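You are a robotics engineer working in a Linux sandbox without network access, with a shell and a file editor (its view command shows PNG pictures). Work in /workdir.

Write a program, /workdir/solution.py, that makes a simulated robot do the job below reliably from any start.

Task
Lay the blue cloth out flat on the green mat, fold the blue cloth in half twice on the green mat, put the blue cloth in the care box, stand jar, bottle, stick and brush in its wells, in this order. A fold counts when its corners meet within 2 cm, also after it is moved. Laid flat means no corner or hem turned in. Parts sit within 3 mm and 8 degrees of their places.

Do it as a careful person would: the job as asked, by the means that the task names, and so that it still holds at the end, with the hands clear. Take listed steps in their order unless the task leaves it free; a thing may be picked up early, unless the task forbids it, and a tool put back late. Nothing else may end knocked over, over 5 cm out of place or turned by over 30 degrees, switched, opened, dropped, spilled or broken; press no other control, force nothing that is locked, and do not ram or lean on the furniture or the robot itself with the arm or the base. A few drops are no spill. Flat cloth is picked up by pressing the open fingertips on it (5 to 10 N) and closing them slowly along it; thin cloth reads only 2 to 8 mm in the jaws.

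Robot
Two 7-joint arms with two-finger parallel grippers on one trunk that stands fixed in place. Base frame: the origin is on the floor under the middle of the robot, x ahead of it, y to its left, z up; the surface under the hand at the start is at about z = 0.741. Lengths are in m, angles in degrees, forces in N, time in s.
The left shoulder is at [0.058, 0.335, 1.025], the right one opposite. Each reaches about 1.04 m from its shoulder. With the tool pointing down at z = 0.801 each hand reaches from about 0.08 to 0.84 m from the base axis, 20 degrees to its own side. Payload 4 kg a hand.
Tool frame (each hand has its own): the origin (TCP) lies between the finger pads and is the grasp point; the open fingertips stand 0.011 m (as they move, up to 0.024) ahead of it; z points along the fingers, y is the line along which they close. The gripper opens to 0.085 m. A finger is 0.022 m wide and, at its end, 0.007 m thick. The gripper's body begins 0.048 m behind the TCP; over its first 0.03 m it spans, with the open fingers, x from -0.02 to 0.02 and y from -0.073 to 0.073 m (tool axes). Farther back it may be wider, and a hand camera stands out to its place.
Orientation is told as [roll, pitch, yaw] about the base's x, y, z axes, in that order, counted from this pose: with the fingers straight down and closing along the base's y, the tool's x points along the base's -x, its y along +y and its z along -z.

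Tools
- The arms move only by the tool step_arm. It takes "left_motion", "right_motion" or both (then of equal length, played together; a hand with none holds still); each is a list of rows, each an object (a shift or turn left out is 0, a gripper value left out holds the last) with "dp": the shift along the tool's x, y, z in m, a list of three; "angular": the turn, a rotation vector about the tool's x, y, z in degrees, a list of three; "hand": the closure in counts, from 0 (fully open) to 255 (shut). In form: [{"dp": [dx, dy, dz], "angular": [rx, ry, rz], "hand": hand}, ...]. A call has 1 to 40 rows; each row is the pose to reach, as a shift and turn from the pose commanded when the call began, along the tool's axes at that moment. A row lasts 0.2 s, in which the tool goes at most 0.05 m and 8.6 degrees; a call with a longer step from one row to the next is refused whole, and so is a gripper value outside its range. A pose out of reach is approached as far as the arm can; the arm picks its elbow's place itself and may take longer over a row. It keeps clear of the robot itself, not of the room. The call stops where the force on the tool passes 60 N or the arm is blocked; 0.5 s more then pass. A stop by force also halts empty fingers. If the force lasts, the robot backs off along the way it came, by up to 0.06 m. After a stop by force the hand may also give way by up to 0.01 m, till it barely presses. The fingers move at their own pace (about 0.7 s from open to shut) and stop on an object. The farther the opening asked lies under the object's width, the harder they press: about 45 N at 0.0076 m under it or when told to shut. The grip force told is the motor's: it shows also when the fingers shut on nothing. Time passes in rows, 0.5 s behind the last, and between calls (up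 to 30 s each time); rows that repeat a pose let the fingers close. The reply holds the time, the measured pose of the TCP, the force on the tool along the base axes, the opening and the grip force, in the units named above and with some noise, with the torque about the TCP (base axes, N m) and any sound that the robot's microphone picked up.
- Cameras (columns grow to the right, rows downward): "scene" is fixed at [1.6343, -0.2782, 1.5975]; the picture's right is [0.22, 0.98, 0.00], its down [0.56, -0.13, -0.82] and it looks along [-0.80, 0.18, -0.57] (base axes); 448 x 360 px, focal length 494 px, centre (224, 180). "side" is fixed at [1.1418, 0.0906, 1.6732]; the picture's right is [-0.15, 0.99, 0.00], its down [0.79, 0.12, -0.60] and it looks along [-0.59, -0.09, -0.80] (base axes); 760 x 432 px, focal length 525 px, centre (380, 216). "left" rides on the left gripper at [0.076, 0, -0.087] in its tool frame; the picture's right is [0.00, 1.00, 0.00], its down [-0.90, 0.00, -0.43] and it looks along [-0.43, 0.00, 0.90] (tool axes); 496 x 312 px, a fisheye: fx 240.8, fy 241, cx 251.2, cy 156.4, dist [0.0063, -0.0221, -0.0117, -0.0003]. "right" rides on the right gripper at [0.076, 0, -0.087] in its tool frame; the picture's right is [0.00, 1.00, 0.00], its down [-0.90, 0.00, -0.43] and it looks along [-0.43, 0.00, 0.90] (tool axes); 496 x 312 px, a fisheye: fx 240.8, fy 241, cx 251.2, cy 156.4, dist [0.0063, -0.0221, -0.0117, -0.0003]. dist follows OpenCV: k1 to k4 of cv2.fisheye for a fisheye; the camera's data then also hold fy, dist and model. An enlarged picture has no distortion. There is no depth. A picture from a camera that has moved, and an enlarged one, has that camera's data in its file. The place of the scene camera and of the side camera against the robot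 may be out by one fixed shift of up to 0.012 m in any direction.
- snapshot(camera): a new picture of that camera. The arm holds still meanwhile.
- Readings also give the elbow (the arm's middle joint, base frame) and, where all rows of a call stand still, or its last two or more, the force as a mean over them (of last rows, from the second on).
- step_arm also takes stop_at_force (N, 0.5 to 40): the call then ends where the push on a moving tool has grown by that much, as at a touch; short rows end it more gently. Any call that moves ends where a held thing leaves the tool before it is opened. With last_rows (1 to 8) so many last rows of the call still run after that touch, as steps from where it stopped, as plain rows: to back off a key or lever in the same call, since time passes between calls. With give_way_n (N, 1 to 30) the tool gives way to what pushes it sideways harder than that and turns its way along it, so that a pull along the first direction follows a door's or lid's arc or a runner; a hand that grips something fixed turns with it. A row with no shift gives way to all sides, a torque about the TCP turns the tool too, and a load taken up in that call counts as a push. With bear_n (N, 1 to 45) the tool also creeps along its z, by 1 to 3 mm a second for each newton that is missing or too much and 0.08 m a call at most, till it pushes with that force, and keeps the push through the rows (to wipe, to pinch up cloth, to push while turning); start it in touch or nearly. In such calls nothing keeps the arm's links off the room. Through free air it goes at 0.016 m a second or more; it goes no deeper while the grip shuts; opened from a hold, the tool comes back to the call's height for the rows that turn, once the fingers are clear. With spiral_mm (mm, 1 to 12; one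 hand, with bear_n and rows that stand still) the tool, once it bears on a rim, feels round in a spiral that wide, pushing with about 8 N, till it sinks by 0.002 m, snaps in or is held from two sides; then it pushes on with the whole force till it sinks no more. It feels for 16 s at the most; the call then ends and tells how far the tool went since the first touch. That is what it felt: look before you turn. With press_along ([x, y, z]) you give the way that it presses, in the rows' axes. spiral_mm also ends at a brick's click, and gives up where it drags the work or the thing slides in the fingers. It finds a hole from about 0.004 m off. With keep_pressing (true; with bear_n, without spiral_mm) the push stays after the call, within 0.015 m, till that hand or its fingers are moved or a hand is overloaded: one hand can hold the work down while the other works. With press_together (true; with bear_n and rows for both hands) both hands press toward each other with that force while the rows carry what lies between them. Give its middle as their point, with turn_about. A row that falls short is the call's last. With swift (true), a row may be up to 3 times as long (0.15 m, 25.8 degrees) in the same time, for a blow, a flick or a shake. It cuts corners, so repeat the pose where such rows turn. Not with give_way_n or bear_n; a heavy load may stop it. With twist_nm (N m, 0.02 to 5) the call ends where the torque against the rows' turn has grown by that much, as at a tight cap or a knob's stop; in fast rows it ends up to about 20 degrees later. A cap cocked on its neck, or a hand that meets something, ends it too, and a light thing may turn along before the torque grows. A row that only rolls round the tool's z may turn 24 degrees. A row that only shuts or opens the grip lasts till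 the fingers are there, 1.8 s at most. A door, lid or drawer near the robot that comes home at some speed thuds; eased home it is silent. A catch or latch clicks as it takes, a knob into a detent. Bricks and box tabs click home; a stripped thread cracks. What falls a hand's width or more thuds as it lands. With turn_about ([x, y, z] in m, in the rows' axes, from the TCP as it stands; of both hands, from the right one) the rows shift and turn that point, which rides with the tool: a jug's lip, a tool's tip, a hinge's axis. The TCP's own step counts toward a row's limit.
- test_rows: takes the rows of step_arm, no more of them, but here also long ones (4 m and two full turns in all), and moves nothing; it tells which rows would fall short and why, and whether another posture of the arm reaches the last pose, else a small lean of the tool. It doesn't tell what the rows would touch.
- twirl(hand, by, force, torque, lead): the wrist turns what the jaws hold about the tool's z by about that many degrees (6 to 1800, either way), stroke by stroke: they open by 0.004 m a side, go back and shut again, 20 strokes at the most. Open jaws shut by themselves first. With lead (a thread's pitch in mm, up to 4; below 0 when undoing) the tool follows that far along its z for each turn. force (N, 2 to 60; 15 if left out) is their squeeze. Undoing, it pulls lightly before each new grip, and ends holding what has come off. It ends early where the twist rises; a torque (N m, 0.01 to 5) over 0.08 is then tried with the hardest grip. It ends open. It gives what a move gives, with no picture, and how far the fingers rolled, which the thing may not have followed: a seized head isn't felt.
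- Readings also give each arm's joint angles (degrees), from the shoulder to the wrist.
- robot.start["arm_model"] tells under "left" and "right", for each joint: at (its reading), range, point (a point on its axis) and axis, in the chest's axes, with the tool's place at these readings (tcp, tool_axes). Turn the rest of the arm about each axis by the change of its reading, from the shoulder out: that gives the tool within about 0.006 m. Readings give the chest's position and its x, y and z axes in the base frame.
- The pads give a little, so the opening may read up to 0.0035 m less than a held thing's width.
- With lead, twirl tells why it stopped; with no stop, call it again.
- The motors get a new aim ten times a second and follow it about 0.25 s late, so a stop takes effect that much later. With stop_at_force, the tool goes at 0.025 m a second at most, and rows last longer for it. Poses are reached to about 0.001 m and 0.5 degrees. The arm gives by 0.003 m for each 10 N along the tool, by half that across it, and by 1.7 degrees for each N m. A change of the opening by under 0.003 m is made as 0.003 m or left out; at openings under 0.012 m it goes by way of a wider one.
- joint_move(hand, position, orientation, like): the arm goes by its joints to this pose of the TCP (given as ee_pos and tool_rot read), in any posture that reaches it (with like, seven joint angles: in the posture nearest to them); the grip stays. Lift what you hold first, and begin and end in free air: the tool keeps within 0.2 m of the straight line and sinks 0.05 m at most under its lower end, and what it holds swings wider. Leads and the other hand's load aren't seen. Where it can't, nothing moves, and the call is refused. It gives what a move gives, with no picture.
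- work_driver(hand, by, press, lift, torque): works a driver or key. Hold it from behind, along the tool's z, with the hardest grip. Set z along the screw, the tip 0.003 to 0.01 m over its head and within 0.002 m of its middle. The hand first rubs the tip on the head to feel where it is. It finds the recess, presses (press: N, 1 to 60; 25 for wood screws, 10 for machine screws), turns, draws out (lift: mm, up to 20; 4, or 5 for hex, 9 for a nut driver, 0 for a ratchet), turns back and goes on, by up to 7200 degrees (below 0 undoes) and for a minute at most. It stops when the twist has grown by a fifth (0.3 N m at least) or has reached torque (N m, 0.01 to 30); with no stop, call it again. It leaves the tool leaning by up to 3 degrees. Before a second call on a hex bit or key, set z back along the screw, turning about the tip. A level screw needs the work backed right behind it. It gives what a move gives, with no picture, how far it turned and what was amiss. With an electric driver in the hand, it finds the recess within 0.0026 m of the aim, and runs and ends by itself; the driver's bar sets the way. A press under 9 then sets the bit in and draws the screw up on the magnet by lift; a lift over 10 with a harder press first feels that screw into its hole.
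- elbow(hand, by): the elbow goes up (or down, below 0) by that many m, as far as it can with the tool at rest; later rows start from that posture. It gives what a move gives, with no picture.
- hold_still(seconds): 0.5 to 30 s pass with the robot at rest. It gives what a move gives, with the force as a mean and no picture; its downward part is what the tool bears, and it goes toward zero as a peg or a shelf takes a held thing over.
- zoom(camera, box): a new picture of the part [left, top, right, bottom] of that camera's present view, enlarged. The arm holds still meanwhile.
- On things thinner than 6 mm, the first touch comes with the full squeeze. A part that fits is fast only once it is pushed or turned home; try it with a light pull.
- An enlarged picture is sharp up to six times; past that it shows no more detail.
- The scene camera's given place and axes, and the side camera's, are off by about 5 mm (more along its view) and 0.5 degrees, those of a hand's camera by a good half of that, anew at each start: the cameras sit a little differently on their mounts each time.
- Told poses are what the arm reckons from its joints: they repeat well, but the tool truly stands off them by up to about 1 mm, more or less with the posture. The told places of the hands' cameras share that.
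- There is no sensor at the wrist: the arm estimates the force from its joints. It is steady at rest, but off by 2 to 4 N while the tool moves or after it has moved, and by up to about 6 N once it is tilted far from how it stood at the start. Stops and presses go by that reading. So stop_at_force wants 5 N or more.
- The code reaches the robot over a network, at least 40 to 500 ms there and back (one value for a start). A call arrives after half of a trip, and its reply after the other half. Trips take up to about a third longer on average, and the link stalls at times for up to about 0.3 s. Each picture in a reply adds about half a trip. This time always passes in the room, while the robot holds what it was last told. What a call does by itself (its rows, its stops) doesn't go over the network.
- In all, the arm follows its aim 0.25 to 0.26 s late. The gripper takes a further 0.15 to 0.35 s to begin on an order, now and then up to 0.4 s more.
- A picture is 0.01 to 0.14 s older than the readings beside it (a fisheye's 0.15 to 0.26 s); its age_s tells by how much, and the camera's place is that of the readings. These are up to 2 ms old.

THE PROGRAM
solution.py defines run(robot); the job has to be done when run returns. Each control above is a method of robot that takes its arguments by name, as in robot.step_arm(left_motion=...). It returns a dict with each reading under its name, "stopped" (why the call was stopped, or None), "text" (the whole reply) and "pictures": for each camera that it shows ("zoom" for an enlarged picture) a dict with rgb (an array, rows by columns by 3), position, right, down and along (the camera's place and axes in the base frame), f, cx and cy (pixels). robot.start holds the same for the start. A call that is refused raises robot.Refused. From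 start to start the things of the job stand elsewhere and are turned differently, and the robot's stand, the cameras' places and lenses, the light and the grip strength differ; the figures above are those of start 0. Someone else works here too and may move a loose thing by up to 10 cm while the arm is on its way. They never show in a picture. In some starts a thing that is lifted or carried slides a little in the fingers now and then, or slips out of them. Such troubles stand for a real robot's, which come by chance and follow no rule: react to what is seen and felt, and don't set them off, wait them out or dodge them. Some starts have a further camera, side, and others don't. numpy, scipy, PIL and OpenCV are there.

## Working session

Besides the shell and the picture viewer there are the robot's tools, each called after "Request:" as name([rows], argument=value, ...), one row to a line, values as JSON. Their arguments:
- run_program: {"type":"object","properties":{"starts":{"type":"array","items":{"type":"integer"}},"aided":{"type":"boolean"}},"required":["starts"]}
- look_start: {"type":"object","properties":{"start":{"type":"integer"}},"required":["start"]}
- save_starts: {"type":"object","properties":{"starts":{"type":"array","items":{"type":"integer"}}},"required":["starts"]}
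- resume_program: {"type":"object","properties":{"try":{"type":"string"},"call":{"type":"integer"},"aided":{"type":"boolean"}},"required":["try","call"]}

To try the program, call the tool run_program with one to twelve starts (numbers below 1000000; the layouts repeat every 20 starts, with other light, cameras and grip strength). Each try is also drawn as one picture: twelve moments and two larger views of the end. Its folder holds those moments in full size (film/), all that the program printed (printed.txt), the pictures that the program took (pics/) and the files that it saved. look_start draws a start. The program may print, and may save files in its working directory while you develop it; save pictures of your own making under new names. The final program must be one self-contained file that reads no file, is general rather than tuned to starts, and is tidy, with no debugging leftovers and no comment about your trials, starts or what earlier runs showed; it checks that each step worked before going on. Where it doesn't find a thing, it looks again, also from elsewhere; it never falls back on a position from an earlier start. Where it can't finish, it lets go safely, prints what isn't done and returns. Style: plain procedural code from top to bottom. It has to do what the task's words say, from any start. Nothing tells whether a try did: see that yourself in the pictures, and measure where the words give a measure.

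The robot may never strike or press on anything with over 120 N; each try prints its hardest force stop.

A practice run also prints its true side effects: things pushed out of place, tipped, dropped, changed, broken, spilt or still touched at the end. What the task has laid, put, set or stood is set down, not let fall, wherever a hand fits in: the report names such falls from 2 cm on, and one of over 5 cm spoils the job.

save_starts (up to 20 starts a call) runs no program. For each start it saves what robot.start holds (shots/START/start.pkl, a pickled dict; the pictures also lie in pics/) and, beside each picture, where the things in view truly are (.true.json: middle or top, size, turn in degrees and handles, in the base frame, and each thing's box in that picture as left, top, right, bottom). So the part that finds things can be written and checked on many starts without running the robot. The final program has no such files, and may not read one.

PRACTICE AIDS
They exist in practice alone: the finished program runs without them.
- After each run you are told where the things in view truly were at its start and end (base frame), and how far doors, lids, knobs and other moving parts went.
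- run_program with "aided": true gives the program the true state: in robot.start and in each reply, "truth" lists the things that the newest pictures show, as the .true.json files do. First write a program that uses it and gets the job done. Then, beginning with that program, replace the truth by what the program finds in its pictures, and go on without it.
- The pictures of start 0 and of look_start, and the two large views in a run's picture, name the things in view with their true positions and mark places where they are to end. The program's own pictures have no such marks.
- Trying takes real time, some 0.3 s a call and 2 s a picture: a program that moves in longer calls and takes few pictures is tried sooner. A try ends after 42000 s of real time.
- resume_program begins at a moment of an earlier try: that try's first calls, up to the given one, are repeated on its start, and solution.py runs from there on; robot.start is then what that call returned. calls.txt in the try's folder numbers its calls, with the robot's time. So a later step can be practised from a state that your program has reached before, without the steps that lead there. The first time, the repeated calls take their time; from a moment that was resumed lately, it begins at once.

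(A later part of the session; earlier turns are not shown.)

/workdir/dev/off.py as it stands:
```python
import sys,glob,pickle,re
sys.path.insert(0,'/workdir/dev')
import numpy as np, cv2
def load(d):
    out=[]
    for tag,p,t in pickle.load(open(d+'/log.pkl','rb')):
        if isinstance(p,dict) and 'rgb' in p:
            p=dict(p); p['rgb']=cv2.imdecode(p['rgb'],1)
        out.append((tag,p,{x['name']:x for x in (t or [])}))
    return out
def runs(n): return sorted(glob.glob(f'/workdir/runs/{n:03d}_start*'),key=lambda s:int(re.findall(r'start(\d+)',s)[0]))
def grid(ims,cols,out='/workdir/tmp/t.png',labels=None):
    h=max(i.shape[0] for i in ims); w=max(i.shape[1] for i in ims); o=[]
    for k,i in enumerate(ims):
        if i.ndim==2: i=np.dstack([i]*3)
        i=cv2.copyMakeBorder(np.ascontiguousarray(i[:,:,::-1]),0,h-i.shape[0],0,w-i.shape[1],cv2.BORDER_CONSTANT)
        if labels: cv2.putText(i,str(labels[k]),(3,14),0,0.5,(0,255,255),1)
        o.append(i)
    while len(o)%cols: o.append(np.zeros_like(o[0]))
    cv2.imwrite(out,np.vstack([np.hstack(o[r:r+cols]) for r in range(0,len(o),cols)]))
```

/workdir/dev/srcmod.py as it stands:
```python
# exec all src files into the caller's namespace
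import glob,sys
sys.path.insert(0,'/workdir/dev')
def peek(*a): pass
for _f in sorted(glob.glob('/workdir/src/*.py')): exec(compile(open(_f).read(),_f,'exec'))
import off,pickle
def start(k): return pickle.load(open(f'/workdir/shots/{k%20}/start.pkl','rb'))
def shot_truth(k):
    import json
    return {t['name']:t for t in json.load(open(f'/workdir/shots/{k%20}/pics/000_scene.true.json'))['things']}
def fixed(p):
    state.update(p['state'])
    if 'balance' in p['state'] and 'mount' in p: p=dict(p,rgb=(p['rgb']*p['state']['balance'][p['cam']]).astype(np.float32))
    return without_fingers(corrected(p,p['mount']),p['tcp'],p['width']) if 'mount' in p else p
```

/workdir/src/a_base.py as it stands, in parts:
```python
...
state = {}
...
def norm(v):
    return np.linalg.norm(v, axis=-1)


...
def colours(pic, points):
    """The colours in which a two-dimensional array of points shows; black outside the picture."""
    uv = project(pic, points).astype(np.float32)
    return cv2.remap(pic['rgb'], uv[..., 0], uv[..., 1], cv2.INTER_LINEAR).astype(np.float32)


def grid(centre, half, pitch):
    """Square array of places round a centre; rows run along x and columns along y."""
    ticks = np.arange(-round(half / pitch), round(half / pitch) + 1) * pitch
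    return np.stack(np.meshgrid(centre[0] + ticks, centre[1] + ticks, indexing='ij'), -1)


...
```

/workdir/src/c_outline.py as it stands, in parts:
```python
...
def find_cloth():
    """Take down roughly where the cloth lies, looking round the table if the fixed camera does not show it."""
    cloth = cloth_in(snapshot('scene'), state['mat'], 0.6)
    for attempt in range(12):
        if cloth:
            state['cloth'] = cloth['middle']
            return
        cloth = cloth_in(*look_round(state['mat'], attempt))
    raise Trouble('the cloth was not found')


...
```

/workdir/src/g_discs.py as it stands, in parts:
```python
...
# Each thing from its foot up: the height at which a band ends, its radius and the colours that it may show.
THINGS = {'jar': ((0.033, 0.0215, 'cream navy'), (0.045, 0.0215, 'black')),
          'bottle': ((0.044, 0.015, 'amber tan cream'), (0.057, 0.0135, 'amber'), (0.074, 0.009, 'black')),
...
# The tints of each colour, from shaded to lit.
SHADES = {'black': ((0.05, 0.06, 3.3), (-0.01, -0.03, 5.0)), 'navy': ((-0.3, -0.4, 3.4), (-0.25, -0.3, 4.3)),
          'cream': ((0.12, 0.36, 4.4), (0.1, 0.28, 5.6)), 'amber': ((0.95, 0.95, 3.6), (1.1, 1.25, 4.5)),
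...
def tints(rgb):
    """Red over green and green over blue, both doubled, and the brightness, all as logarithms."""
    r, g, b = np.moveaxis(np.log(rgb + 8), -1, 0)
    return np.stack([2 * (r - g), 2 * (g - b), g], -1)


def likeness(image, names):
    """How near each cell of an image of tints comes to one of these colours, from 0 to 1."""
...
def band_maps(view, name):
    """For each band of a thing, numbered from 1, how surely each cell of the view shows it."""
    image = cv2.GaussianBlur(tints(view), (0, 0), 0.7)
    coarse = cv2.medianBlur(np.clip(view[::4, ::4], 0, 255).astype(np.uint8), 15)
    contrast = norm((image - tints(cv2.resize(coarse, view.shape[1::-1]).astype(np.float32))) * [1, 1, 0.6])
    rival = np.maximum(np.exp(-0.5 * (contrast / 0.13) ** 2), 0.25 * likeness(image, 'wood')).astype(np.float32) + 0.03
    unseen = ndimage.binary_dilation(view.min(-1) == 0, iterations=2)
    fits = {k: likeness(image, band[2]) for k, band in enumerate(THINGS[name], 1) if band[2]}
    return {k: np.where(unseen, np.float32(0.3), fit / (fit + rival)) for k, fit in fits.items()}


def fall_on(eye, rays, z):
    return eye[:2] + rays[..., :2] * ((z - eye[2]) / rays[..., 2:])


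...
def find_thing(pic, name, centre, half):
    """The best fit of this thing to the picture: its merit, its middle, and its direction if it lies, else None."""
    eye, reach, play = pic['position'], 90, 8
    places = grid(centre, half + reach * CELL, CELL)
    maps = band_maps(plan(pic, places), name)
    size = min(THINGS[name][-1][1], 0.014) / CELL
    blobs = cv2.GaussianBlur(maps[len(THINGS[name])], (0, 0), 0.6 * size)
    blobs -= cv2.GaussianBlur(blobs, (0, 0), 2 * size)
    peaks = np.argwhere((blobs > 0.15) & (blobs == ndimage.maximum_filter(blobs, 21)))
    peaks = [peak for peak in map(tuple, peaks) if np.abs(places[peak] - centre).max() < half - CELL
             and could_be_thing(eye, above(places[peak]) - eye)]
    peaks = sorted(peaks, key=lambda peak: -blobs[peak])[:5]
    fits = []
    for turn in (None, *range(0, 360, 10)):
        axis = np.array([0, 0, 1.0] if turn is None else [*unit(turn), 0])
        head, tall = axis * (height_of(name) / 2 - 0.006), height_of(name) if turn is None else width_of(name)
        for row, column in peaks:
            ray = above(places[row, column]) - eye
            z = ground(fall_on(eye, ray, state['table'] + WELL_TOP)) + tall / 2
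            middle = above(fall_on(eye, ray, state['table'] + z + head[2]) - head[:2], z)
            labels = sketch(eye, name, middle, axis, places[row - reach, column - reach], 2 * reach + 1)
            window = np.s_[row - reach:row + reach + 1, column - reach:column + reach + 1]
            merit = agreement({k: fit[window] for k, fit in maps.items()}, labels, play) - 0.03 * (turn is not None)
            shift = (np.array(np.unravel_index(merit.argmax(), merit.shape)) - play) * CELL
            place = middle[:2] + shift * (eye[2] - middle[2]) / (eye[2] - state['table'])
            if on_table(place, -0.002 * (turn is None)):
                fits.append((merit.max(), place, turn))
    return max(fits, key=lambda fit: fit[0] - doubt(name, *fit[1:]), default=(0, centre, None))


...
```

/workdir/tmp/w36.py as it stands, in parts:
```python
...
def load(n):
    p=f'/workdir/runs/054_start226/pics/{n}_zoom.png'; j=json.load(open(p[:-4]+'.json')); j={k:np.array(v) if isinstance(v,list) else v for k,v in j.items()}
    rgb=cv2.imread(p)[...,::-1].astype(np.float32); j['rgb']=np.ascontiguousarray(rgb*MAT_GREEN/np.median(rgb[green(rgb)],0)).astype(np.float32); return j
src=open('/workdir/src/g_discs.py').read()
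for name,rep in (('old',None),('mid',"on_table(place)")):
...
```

View /workdir/tmp/t.png

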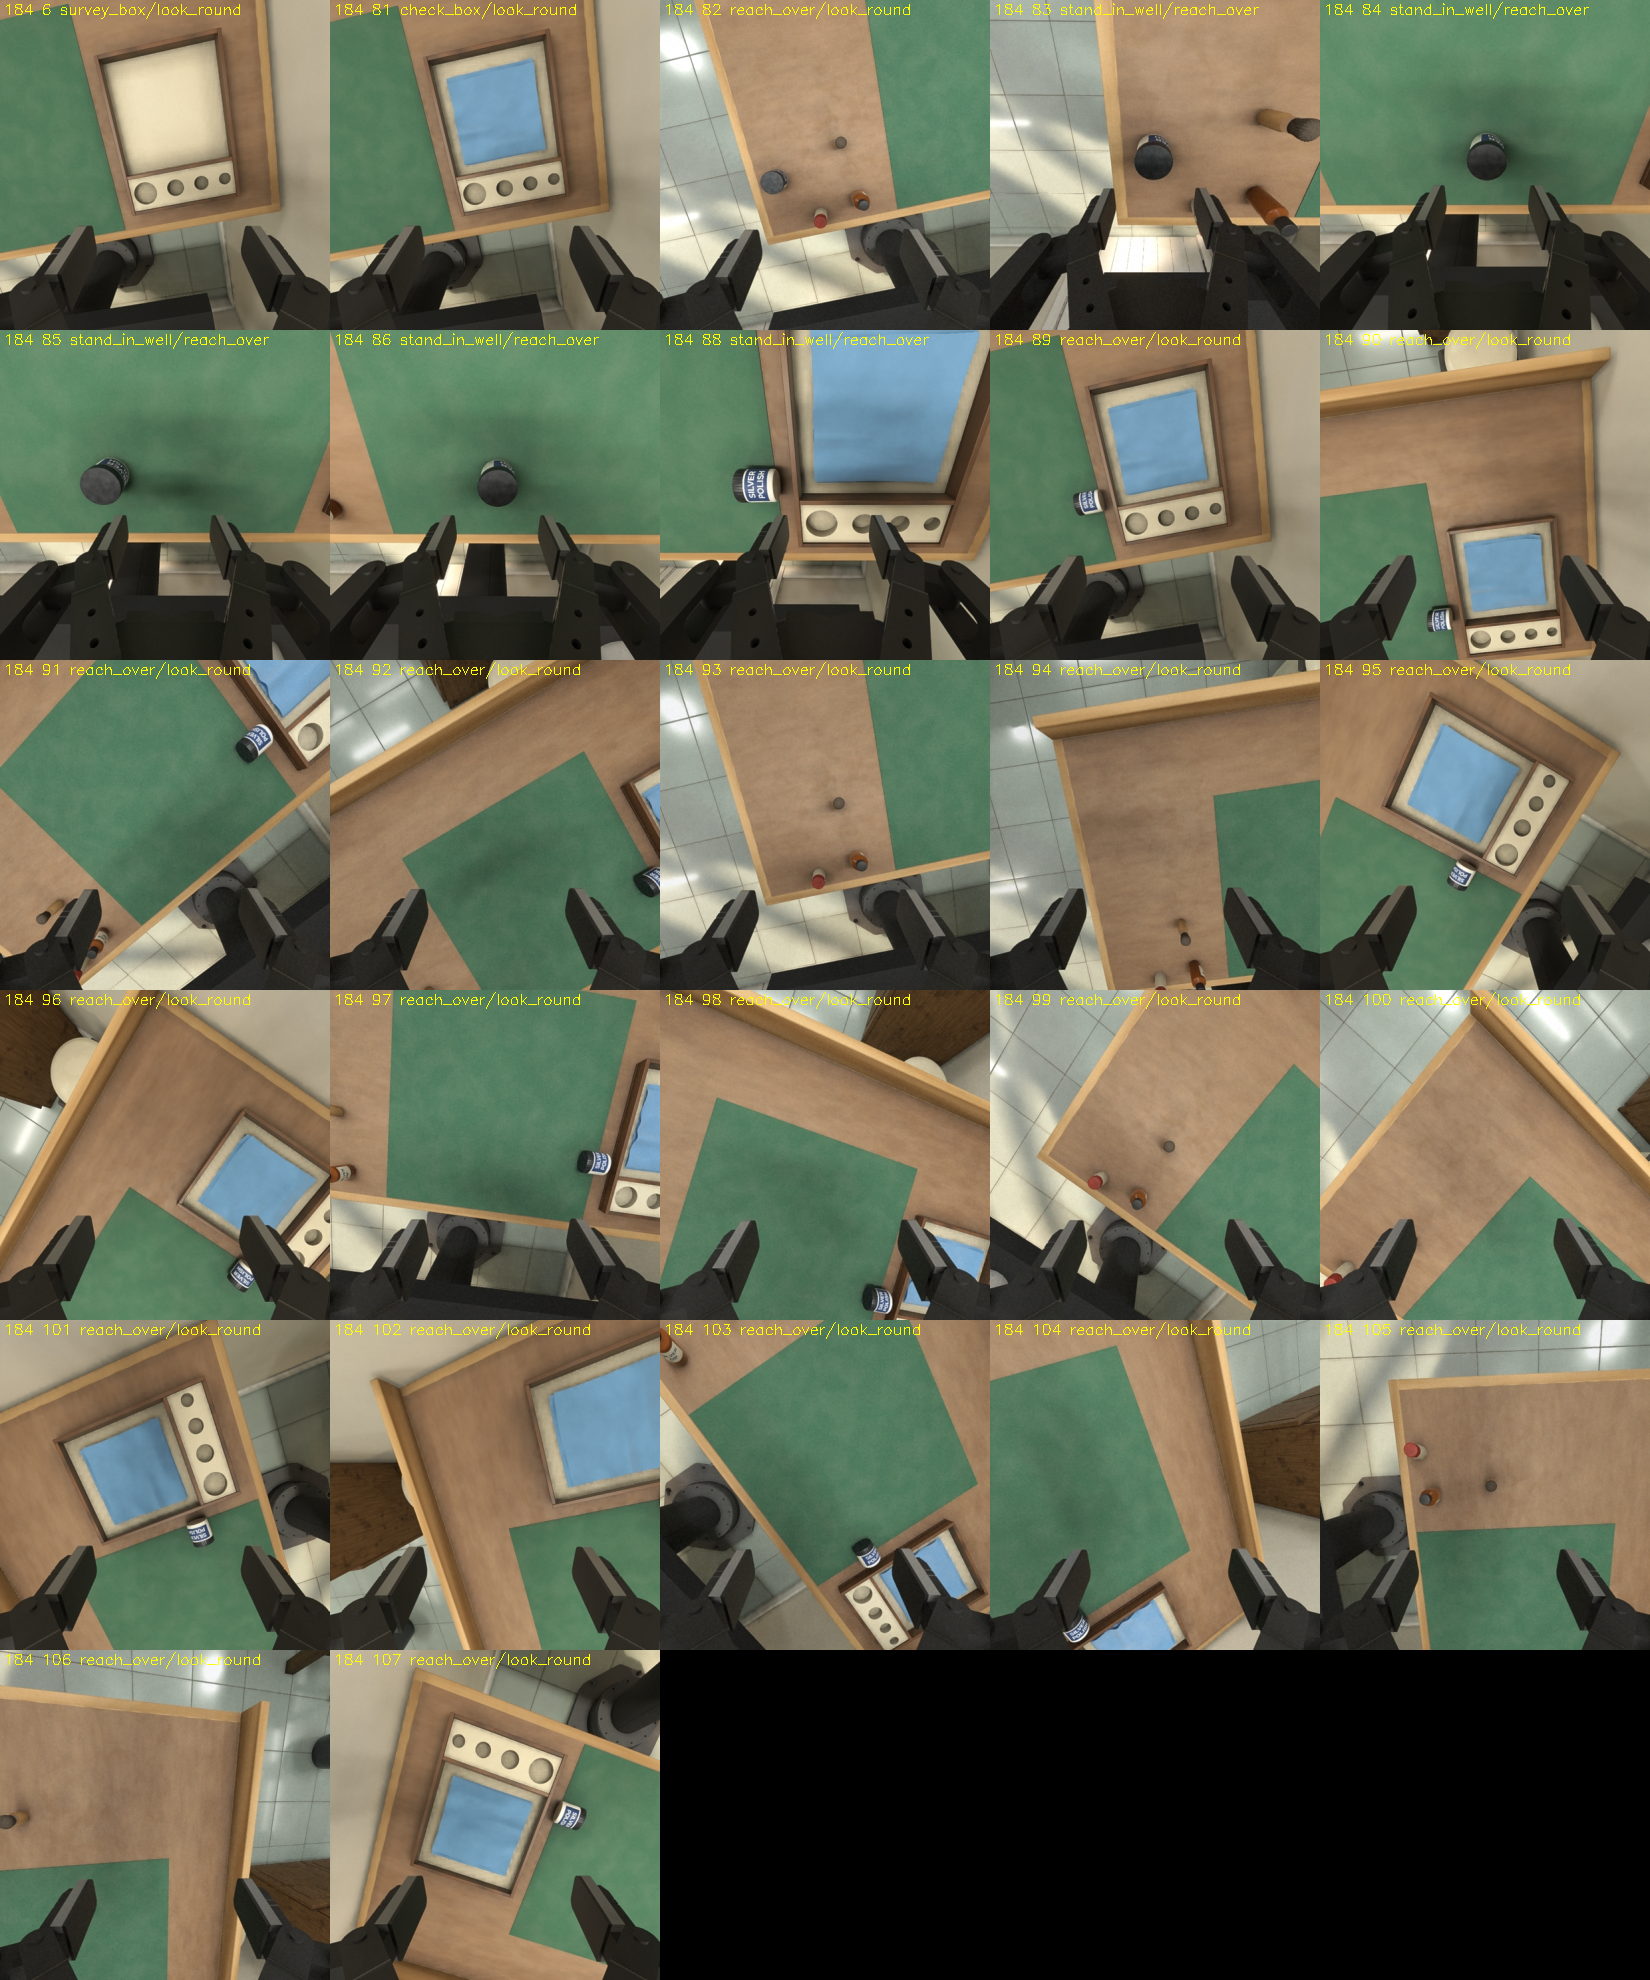

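```bash
cd /workdir && cat > tmp/w42.py <<'EOF'
# dataset of pictures with lying things
import sys; exec(open('/workdir/dev/srcmod.py').read())
from multiprocessing import Pool
NAMES={'jar':'polish jar','bottle':'dip bottle','stick':'rouge stick','brush':'dusting brush'}
def one(d):
    out=[]
    for i,(tag,p,t) in enumerate(off.load(d)):
        if not (isinstance(p,dict) and t and 'mount' in p and 'reach_over' in tag and 'balance' in p['state']): continue
        ly=[n for n in NAMES if NAMES[n] in t and t[NAMES[n]]['tilt']>60]
        out.append((d,i,ly))
    return out
ds=sum((off.runs(k) for k in (39,43,44,48,51,52,58)),[])
R=sum(Pool(4).map(one,ds),[]); pickle.dump(R,open('/workdir/tmp/things.pkl','wb')); print(len(R),{n:sum(n in r[2] for r in R) for n in NAMES})
print(sorted({(r[0][-12:],tuple(r[2])) for r in R if r[2]}))
L=off.load('/workdir/runs/058_start184')
for i in (88,89,97):
    tag,p,t=L[i]; pic=fixed(p); c=np.array(t['polish jar']['centre']); print(t['polish jar'] if i==88 else '')
    P=np.dstack([grid(c[:2],0.02,0.004),np.full((11,11),0.778)]); T=tints(colours(pic,P))
    print(np.round(T[3:8:2].reshape(-1,3),2).tolist())
EOF
python3 tmp/w42.py
```

```text
1013 {'jar': 100, 'bottle': 85, 'stick': 45, 'brush': 20}
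[('/039_start40', ('stick',)), ('/043_start49', ('bottle',)), ('/044_start47', ('brush',)), ('/044_start49', ('stick',)), ('048_start121', ('stick',)), ('048_start124', ('jar',)), ('048_start124', ('stick',)), ('051_start167', ('bottle',)), ('051_start169', ('bottle',)), ('051_start171', ('bottle',)), ('052_start172', ('brush',)), ('052_start173', ('jar',)), ('052_start174', ('bottle',)), ('052_start175', ('stick',)), ('052_start176', ('jar',)), ('052_start177', ('bottle',)), ('052_start178', ('stick',)), ('052_start179', ('brush',)), ('052_start180', ('jar',)), ('052_start181', ('bottle',)), ('052_start182', ('stick',)), ('052_start183', ('brush',)), ('058_start184', ('jar',))]
{'name': 'polish jar', 'centre': [0.533, -0.293, 0.763], 'size': [0.044, 0.044, 0.046], 'yaw': 1.0, 'tilt': 88, 'foot_top_z': [0.733, 0.793]}
[[0.019999999552965164, 0.05999999865889549, 5.550000190734863], [-0.09000000357627869, -0.1899999976158142, 5.21999979019165], [-0.5, -0.800000011920929, 4.590000152587891], [-0.09000000357627869, -0.20999999344348907, 5.510000228881836], [-0.2800000011920929, -0.5600000023841858, 4.730000019073486], [-0.10000000149011612, -0.23000000417232513, 5.480000019073486], [-0.10000000149011612, -0.2800000011920929, 5.159999847412109], [-0.3799999952316284, -0.6600000262260437, 4.659999847412109], [-0.03999999910593033, -0.15000000596046448, 5.550000190734863], [-0.019999999552965164, -0.03999999910593033, 4.300000190734863], [-0.029999999329447746, -0.05000000074505806, 4.199999809265137], [-0.0, 0.03999999910593033, 5.570000171661377], [-0.07000000029802322, -0.17000000178813934, 5.269999980926514], [-0.20000000298023224, -0.4300000071525574, 4.900000095367432], [-0.07999999821186066, -0.2199999988079071, 5.380000114440918], [-0.2199999988079071, -0.4399999976158142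, 4.889999866485596], [-0.09000000357627869, -0.1899999976158142, 5.449999809265137], [-0.12999999523162842, -0.3100000023841858, 5.170000076293945], [-0.2800000011920929, -0.550000011920929, 4.849999904632568], [-0.03999999910593033, -0.14000000059604645, 5.559999942779541], [-0.029999999329447746, -0.05999999865889549, 4.639999866485596], [-0.029999999329447746, -0.05999999865889549, 4.539999961853027], [0.019999999552965164, 0.05000000074505806, 5.550000190734863], [-0.3400000035762787, -0.6200000047683716, 4.590000152587891], [-0.11999999731779099, -0.2800000011920929, 5.340000152587891], [-0.3499999940395355, -0.6600000262260437, 4.619999885559082], [-0.4000000059604645, -0.7099999785423279, 4.699999809265137], [-0.07999999821186066, -0.1899999976158142, 5.5], [-0.15000000596046448, -0.3499999940395355, 5.070000171661377], [-0.3700000047683716, -0.6899999976158142, 4.690000057220459], [0.0, -0.03999999910593033, 4.909999847412109], [-0.029999999329447746, -0.07000000029802322, 4.329999923706055], [-0.05000000074505806, -0.05999999865889549, 4.429999828338623]]

[[0.019999999552965164, 0.029999999329447746, 5.5], [-0.10999999940395355, -0.2800000011920929, 5.0], [-0.25, -0.5199999809265137, 4.75], [-0.07999999821186066, -0.20999999344348907, 5.25], [-0.23999999463558197, -0.5, 4.760000228881836], [-0.11999999731779099, -0.2800000011920929, 5.349999904632568], [-0.10000000149011612, -0.23999999463558197, 5.349999904632568], [-0.3499999940395355, -0.6700000166893005, 4.480000019073486], [-0.019999999552965164, -0.10000000149011612, 5.340000152587891], [-0.029999999329447746, -0.03999999910593033, 4.300000190734863], [-0.029999999329447746, -0.05999999865889549, 4.239999771118164], [0.0, -0.009999999776482582, 5.53000020980835], [-0.05999999865889549, -0.23000000417232513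, 5.179999828338623], [-0.11999999731779099, -0.28999999165534973, 5.269999980926514], [-0.17000000178813934, -0.41999998688697815, 4.679999828338623], [-0.17000000178813934, -0.4000000059604645, 4.989999771118164], [-0.11999999731779099, -0.27000001072883606, 5.199999809265137], [-0.09000000357627869, -0.20999999344348907, 5.210000038146973], [-0.2199999988079071, -0.49000000953674316, 4.769999980926514], [-0.029999999329447746, -0.11999999731779099, 5.440000057220459], [-0.029999999329447746, -0.07000000029802322, 4.820000171661377], [-0.029999999329447746, -0.07999999821186066, 4.630000114440918], [0.009999999776482582, -0.0, 5.510000228881836], [-0.1899999976158142, -0.4099999964237213, 4.860000133514404], [-0.14000000059604645, -0.28999999165534973, 5.300000190734863], [-0.36000001430511475, -0.6499999761581421, 4.5], [-0.4399999976158142, -0.699999988079071, 4.599999904632568], [-0.09000000357627869, -0.20999999344348907, 5.46999979019165], [-0.1599999964237213, -0.3199999928474426, 5.0], [-0.28999999165534973, -0.6100000143051147, 4.590000152587891], [-0.009999999776482582, -0.07999999821186066, 5.099999904632568], [-0.03999999910593033, -0.05999999865889549, 4.349999904632568], [-0.029999999329447746, -0.07000000029802322, 4.320000171661377]]

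[[-0.09000000357627869, -0.1599999964237213, 5.090000152587891], [-0.2199999988079071, -0.4000000059604645, 4.849999904632568], [-0.10000000149011612, -0.20000000298023224, 5.239999771118164], [-0.41999998688697815, -0.6100000143051147, 4.46999979019165], [-0.3199999928474426, -0.5400000214576721, 4.650000095367432], [-0.25999999046325684, -0.38999998569488525, 4.860000133514404], [-0.46000000834465027, -0.6600000262260437, 4.300000190734863], [-0.009999999776482582, -0.07999999821186066, 4.590000152587891], [0.019999999552965164, -0.029999999329447746, 3.9000000953674316], [-0.07000000029802322, -0.05000000074505806, 3.9100000858306885], [-0.25, 0.10000000149011612, 3.6500000953674316], [-0.20000000298023224, -0.44999998807907104, 4.659999847412109], [-0.11999999731779099, -0.23000000417232513, 5.239999771118164], [-0.11999999731779099, -0.23999999463558197, 5.119999885559082], [-0.3700000047683716, -0.6600000262260437, 4.440000057220459], [-0.09000000357627869, -0.18000000715255737, 5.260000228881836], [-0.14000000059604645, -0.25999999046325684, 5.190000057220459], [-0.15000000596046448, -0.3499999940395355, 4.809999942779541], [-0.07000000029802322, -0.029999999329447746, 4.329999923706055], [-0.09000000357627869, -0.019999999552965164, 4.369999885559082], [-0.03999999910593033, -0.009999999776482582, 4.570000171661377], [-0.3799999952316284, 0.14000000059604645, 3.6700000762939453], [-0.11999999731779099, -0.20000000298023224, 5.010000228881836], [-0.12999999523162842, -0.30000001192092896, 5.090000152587891], [-0.15000000596046448, -0.36000001430511475, 4.909999847412109], [-0.49000000953674316, -0.6899999976158142, 4.480000019073486], [-0.20000000298023224, -0.36000001430511475, 4.849999904632568], [-0.14000000059604645, -0.23999999463558197, 5.239999771118164], [-0.25999999046325684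, -0.5299999713897705, 4.46999979019165], [-0.019999999552965164, -0.0, 4.570000171661377], [-0.029999999329447746, -0.019999999552965164, 4.110000133514404], [-0.019999999552965164, -0.05999999865889549, 4.159999847412109], [-0.3799999952316284, 0.2199999988079071, 3.7699999809265137]]
```

```bash
cd /workdir && cat > tmp/w43.py <<'EOF'
# finder on all logged pictures: python3 tmp/w43.py VARIANT
import sys; exec(open('/workdir/dev/srcmod.py').read())
from multiprocessing import Pool
cv2.setNumThreads(1)
NAMES={'jar':'polish jar','bottle':'dip bottle','stick':'rouge stick','brush':'dusting brush'}
src=open('/workdir/src/g_discs.py').read(); v=sys.argv[1]
if 'p' in v: src=src.replace("'cream navy'","'cream navy print'").replace("SHADES = {","SHADES = {'print': ((-0.46, -0.72, 4.45), (0.0, -0.04, 5.55)), ")
if 'f' in v: src=src.replace("fits = {k: likeness(image, band[2]) for k,","fits = {k: likeness(image, band[2]) + np.float32(0.012 * (k == 1)) for k,")
exec(src)
R=pickle.load(open('/workdir/tmp/things.pkl','rb'))
def one(d):
    L=off.load(d); out=[]
    for dd,i,ly in R:
        if dd!=d or not (ly or i%4==0): continue
        tag,p,t=L[i]; pic=fixed(p); state['missed']=[]
        wide='look_round' in tag
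        if wide: centre=min((state['mat']+[a,b] for a in(-0.06,0.2) for b in(-0.33,0,0.33)),key=lambda c:norm(c-fall_on(pic['position'],pic['along'],0.74)))
        else: centre=p['tcp'][:2]
        half=0.25 if wide else 0.16
        for n in NAMES:
            if n in state['done']: continue
            T=t.get(NAMES[n]); m,place,turn=find_thing(pic,n,centre,half)
            vis=False; ok=False
            if T:
                c=np.array(T['centre']); pts=c+np.array([[[0,0,0],[.025,0,0],[-.025,0,0],[0,.025,0],[0,-.025,0],[0,0,.02]]]); vis=bool((colours(pic,pts).sum(-1)>0).all()) and np.abs(c[:2]-centre).max()<half-0.04
                ok=norm(place-c[:2])<0.012 and (turn is not None)==(T['tilt']>60)
            out.append((d[-12:],i,n,wide,bool(T and T['tilt']>60),vis,ok,float(m),float(norm(place-np.array(T['centre'][:2]))) if T else 9))
    return out
O=sum(Pool(4).map(one,sorted({r[0] for r in R}),1),[]); pickle.dump(O,open(f'/workdir/tmp/find_{v}.pkl','wb'))
for n in NAMES:
    for ly in (False,True):
        S=[o for o in O if o[2]==n and o[4]==ly and o[5]]; g=np.array([o[7] for o in S if o[6]])
        print(v,n,'lying' if ly else 'stand',len(S),'right',len(g),'pct',np.percentile(g,[0,5,25,50]).round(2) if len(g) else '', 'wrong',sorted((round(o[7],2),o[0][-3:]) for o in S if not o[6])[::-1][:4])
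    print('    false',sorted((round(o[7],2),o[0][-3:],o[1]) for o in O if o[2]==n and o[8]>0.04)[::-1][:6])
print([(o[1],round(o[7],2),o[6]) for o in O if o[0].endswith('184') and o[2]=='jar' and o[4] and o[5]])
EOF
nproc; (time python3 tmp/w43.py o; python3 tmp/w43.py p;  python3 tmp/w43.py pf) 2>&1 | cut -c1-220
```

```text
2
o jar stand 77 right 65 pct [0.   0.46 0.61 0.65] wrong [(0.24, 't51'), (0.18, 't44'), (0.12, 't53'), (0.11, 't46')]
o jar lying 60 right 26 pct [0.25 0.26 0.29 0.53] wrong [(0.45, '180'), (0.43, '180'), (0.42, '173'), (0.4, '180')]
    false [(0.3, '184', 93), (0.27, '184', 100), (0.26, 't58', 72), (0.26, 't46', 80), (0.25, '184', 99), (0.25, '173', 48)]
o bottle stand 64 right 62 pct [0.39 0.57 0.64 0.66] wrong [(0.21, '178'), (0.17, '172')]
o bottle lying 84 right 84 pct [0.43 0.47 0.51 0.53] wrong []
    false [(0.26, 't55', 76), (0.26, '184', 94), (0.26, '173', 49), (0.26, '173', 43), (0.25, '184', 106), (0.25, '173', 21)]
o stick stand 60 right 59 pct [0.46 0.59 0.67 0.71] wrong [(0.0, '177')]
o stick lying 32 right 29 pct [0.4  0.41 0.74 0.77] wrong [(0.45, '178'), (0.38, '182'), (0.38, '178')]
    false [(0.24, '180', 23), (0.22, '180', 18), (0.21, '180', 28), (0.21, '180', 19), (0.2, '167', 33), (0.16, 't52', 72)]
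o brush stand 59 right 58 pct [0.42 0.52 0.65 0.7 ] wrong [(0.26, '189')]
o brush lying 19 right 19 pct [0.57 0.58 0.68 0.71] wrong []
    false [(0.5, '173', 30), (0.47, '173', 29), (0.46, '173', 15), (0.45, '173', 51), (0.44, '165', 12), (0.42, '171', 20)]
[(88, 0.28, True), (89, 0.27, True), (91, 0.25, True), (95, 0.29, True), (97, 0.26, True), (101, 0.3, True), (103, 0.26, True), (107, 0.28, True)]

real	2m37.248s
user	5m0.780s
sys	0m7.328s
p jar stand 77 right 65 pct [0.   0.46 0.61 0.65] wrong [(0.24, 't51'), (0.19, 't44'), (0.12, 't53'), (0.11, 't46')]
p jar lying 60 right 57 pct [0.36 0.41 0.46 0.5 ] wrong [(0.39, '173'), (0.38, '173'), (0.37, '173')]
    false [(0.3, '184', 93), (0.29, '173', 49), (0.27, '184', 100), (0.26, 't58', 72), (0.26, 't46', 80), (0.25, '184', 99)]
p bottle stand 64 right 62 pct [0.39 0.57 0.64 0.66] wrong [(0.21, '178'), (0.17, '172')]
p bottle lying 84 right 84 pct [0.43 0.47 0.51 0.53] wrong []
    false [(0.26, 't55', 76), (0.26, '184', 94), (0.26, '173', 49), (0.26, '173', 43), (0.25, '184', 106), (0.25, '173', 21)]
p stick stand 60 right 59 pct [0.46 0.59 0.67 0.71] wrong [(0.0, '177')]
p stick lying 32 right 29 pct [0.4  0.41 0.74 0.77] wrong [(0.45, '178'), (0.38, '182'), (0.38, '178')]
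    false [(0.24, '180', 23), (0.22, '180', 18), (0.21, '180', 28), (0.21, '180', 19), (0.2, '167', 33), (0.16, 't52', 72)]
p brush stand 59 right 58 pct [0.42 0.52 0.65 0.7 ] wrong [(0.26, '189')]
p brush lying 19 right 19 pct [0.57 0.58 0.68 0.71] wrong []
    false [(0.5, '173', 30), (0.47, '173', 29), (0.46, '173', 15), (0.45, '173', 51), (0.44, '165', 12), (0.42, '171', 20)]
[(88, 0.68, True), (89, 0.68, True), (91, 0.54, True), (95, 0.69, True), (97, 0.54, True), (101, 0.68, True), (103, 0.5, True), (107, 0.69, True)]
pf jar stand 77 right 65 pct [0.   0.51 0.65 0.68] wrong [(0.25, 't51'), (0.19, 't44'), (0.14, 't53'), (0.13, 't46')]
pf jar lying 60 right 57 pct [0.37 0.41 0.46 0.5 ] wrong [(0.39, '173'), (0.38, '173'), (0.37, '173')]
    false [(0.3, '184', 93), (0.29, '173', 49), (0.27, 't58', 72), (0.27, 't46', 80), (0.26, '184', 100), (0.26, '173', 56)]
pf bottle stand 64 right 62 pct [0.39 0.57 0.64 0.66] wrong [(0.22, '178'), (0.18, '172')]
pf bottle lying 84 right 84 pct [0.43 0.47 0.5  0.52] wrong []
    false [(0.26, 't55', 76), (0.26, '173', 49), (0.25, 't54', 64), (0.25, 't47', 64), (0.25, '186', 32), (0.25, '184', 106)]
pf stick stand 60 right 59 pct [0.48 0.6  0.67 0.71] wrong [(0.0, '177')]
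pf stick lying 32 right 29 pct [0.38 0.4  0.73 0.76] wrong [(0.45, '178'), (0.39, '182'), (0.39, '178')]
    false [(0.24, '180', 23), (0.22, '180', 18), (0.21, '180', 19), (0.2, '180', 28), (0.2, '167', 33), (0.16, 't52', 72)]
pf brush stand 59 right 58 pct [0.42 0.53 0.65 0.7 ] wrong [(0.26, '189')]
pf brush lying 19 right 19 pct [0.57 0.57 0.67 0.71] wrong []
    false [(0.49, '173', 30), (0.46, '173', 29), (0.45, '173', 51), (0.45, '173', 15), (0.43, '171', 20), (0.43, '165', 20)]
[(88, 0.63, True), (89, 0.67, True), (91, 0.52, True), (95, 0.67, True), (97, 0.52, True), (101, 0.66, True), (103, 0.48, True), (107, 0.68, True)]
```

```bash
cd /workdir && for d in runs/058_start*; do echo -n "${d: -3}: "; grep -E ' (hem|cloth|haul|FOLDS|REDO|turn|bared|gripped|top)' $d/notes.txt | python3 -c "
import sys,re
o=''
for l in sys.stdin:
    w=l.split()
    if w[1]=='hem': o+=' H'+('f' if float(w[-4])>0 else 'n')+('N' if w[-2]=='True' else 'r')
    elif w[1]=='cloth':
        a=float(re.search(r'\(([\d.]+),',l)[1]); o+=f' {a:.2f}'
    elif w[1]=='FOLDS':
        d=eval(re.search(r'(\[.*?\])\)',l)[1]); o+=f'[{sorted(d)[1] if w[2]==\"0.21\" else max(d)}]'
    elif w[1]=='gripped': o+=' w'+str(round(float(w[2])*1e4))
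    elif w[1]=='bared': o+=' b'+str(round(float(w[2])*1e3))+'s'+str(round(float(w[3])*1e3))
    elif w[1]=='top':
        v=eval(re.search(r'\[.*?\]',l)[0]); o+=f'd{(v[0]**2+v[1]**2)**.5*1e3:.0f}'
    else: o+=' '+w[1]
print(o)"; done
```

```text
184:  0.27 haul 0.80 HfN 0.71 0.77 0.84 0.92 0.96 0.50[13]d0 b13s9 w28 0.49[288] REDO 0.49 HfN 0.72 0.83 0.94 0.98 0.49[5]d0 b12s0 w32 0.49[284] REDO 0.49 HfN 0.71 0.81 0.91 0.95 0.97 0.49[3]d0 b12s3 w28 0.49[286] REDO 0.49 HfN 0.75 0.85 0.93 0.98 0.49[4]d0 b13s2 w32 0.26[12]d8 0.26[11]d7
185:  0.28 haul 0.80 HfN 0.72 0.80 0.88 0.98 0.51[9]d0 b14s10 w27 0.27[16]d13 0.27[16]d12
186:  0.27 haul 0.73 HfN 0.71 0.81 0.92 0.95 0.98 0.50[13]d0 b11s7 w39 0.26[18]d13 0.26[18]d13
187:  0.24 haul 0.72 0.82 HfN 0.76 0.84 0.96 0.97 turn 0.97 0.49[7]d0 b13s4 w48 0.26[15]d7 0.27[11]d7
188:  0.29 haul 0.79 HfN 0.73 0.81 0.92 0.97 0.52[11]d0 b12s7 w46 0.27[18]d15 0.27[18]d14
189:  0.24 haul 0.79 HfN 0.70 0.76 0.84 0.95 0.98 0.50[10]d0 b13s10 w35 0.26[14]d11 0.27[16]d12
190:  0.28 haul 0.76 HfN 0.74 0.83 HnN 0.72 0.78 0.87 0.98 0.52[8]d0 b11s8 w40 0.27[19]d15 0.27[18]d15
191:  0.25 haul 0.70 0.81 HfN 0.70 0.78 0.88 0.96 0.49[8]d0 b13s2 w40 0.27[12]d6 0.26[12]d7
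192:  0.27 haul 0.78 HfN 0.71 0.79 0.88 0.95 HnN 0.72 0.78 0.85 0.95 0.98 0.50[9]d0 b14s5 w38 0.27[14]d8 0.27[14]d4
193:  0.30 haul 0.61 0.68 HfN 0.70 0.76 0.86 0.97 0.49[5]d0 b11s6 w41 0.27[11]d6 0.27[10]d5
194:  0.24 haul 0.70 HfN 0.70 0.78 0.86 0.96 0.97 0.51[7]d0 b13s11 w16 0.48[279] REDO 0.48 HfN 0.73 0.83 0.92 0.95 0.93 turn 0.94 0.96 HnN 0.73 0.81 0.89 0.85 HfN 0.72 0.78 0.86 0.93 0.96 0.96 turn 0.96 0.97 0.51[9]d0 b13s9 w28 0.26[14]d13 0.27[16]d11
195:  0.27 haul 0.80 HfN 0.72 0.79 0.87 0.99 0.51[9]d0 b11s6 w46 0.26[11]d7 0.27[13]d6
```

```bash
cd /workdir && cat tmp/ed.py && grep -n "SHADES" -A22 src/g_discs.py | head -80; wc -l src/*.py
```

```text
def sub(path, old, new):
    s=open(path).read(); assert s.count(old)==1,(path,old[:60],s.count(old)); open(path,'w').write(s.replace(old,new))
def between(path,a,b,new):
    s=open(path).read(); i=s.index(a); j=s.index(b,i) if b else len(s); open(path,'w').write(s[:i]+new+s[j:])
A,B,C,D,E,F,G,H,I=['/workdir/src/'+n+'.py' for n in 'a_base b_survey c_outline d_handle e_spread f_fold g_discs h_box i_things'.split()]; W='/workdir/dev/wrap.py'
10:SHADES = {'black': ((0.05, 0.06, 3.3), (-0.01, -0.03, 5.0)), 'navy': ((-0.3, -0.4, 3.4), (-0.25, -0.3, 4.3)),
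11-          'cream': ((0.12, 0.36, 4.4), (0.1, 0.28, 5.6)), 'amber': ((0.95, 0.95, 3.6), (1.1, 1.25, 4.5)),
12-          'red': ((1.65, 0.45, 3.6), (1.15, 0.18, 4.8)), 'tan': ((0.62, 0.88, 4.0), (0.45, 0.7, 5.25)),
13-          'bristle': ((0.3, 0.4, 3.5), (0.22, 0.26, 4.55)), 'wood': ((0.42, 0.45, 4.3), (0.42, 0.39, 5.2))}
14-WELLS = {'jar': 0.022, 'bottle': 0.016, 'stick': 0.0135, 'brush': 0.011}       # radii
15-WELL_TOP, WELL_FLOOR, BOX_FLOOR = 0.027, 0.009, 0.006                          # heights above the table
16-CELL = 0.00125                                                                 # of the plan views for these
17-
18-
19-def width_of(name):
20-    return 2 * THINGS[name][0][1]
21-
22-
23-def height_of(name):
24-    return THINGS[name][-1][0]
25-
26-
27-def tints(rgb):
28-    """Red over green and green over blue, both doubled, and the brightness, all as logarithms."""
29-    r, g, b = np.moveaxis(np.log(rgb + 8), -1, 0)
30-    return np.stack([2 * (r - g), 2 * (g - b), g], -1)
31-
32-
--
37:        shaded, lit = np.array(SHADES[name], np.float32)
38-        share = np.clip((image[..., 2:] - shaded[2]) / (lit[2] - shaded[2]), 0, 1)
39-        slack = 0.09 + 0.08 * norm(shaded[:2])
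40-        best = np.maximum(best, np.exp(-0.5 * (norm(image - shaded - share * (lit - shaded)) / slack) ** 2))
41-    return best
42-
43-
44-def band_maps(view, name):
45-    """For each band of a thing, numbered from 1, how surely each cell of the view shows it."""
46-    image = cv2.GaussianBlur(tints(view), (0, 0), 0.7)
47-    coarse = cv2.medianBlur(np.clip(view[::4, ::4], 0, 255).astype(np.uint8), 15)
48-    contrast = norm((image - tints(cv2.resize(coarse, view.shape[1::-1]).astype(np.float32))) * [1, 1, 0.6])
49-    rival = np.maximum(np.exp(-0.5 * (contrast / 0.13) ** 2), 0.25 * likeness(image, 'wood')).astype(np.float32) + 0.03
50-    unseen = ndimage.binary_dilation(view.min(-1) == 0, iterations=2)
51-    fits = {k: likeness(image, band[2]) for k, band in enumerate(THINGS[name], 1) if band[2]}
52-    return {k: np.where(unseen, np.float32(0.3), fit / (fit + rival)) for k, fit in fits.items()}
53-
54-
55-def fall_on(eye, rays, z):
56-    return eye[:2] + rays[..., :2] * ((z - eye[2]) / rays[..., 2:])
57-
58-
59-def sketch(eye, name, middle, axis, origin, size):
  391 src/a_base.py
   94 src/b_survey.py
  179 src/c_outline.py
  209 src/d_handle.py
  194 src/e_spread.py
  251 src/f_fold.py
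  170 src/g_discs.py
   96 src/h_box.py
  288 src/i_things.py
  117 src/j_run.py
 1989 total
```

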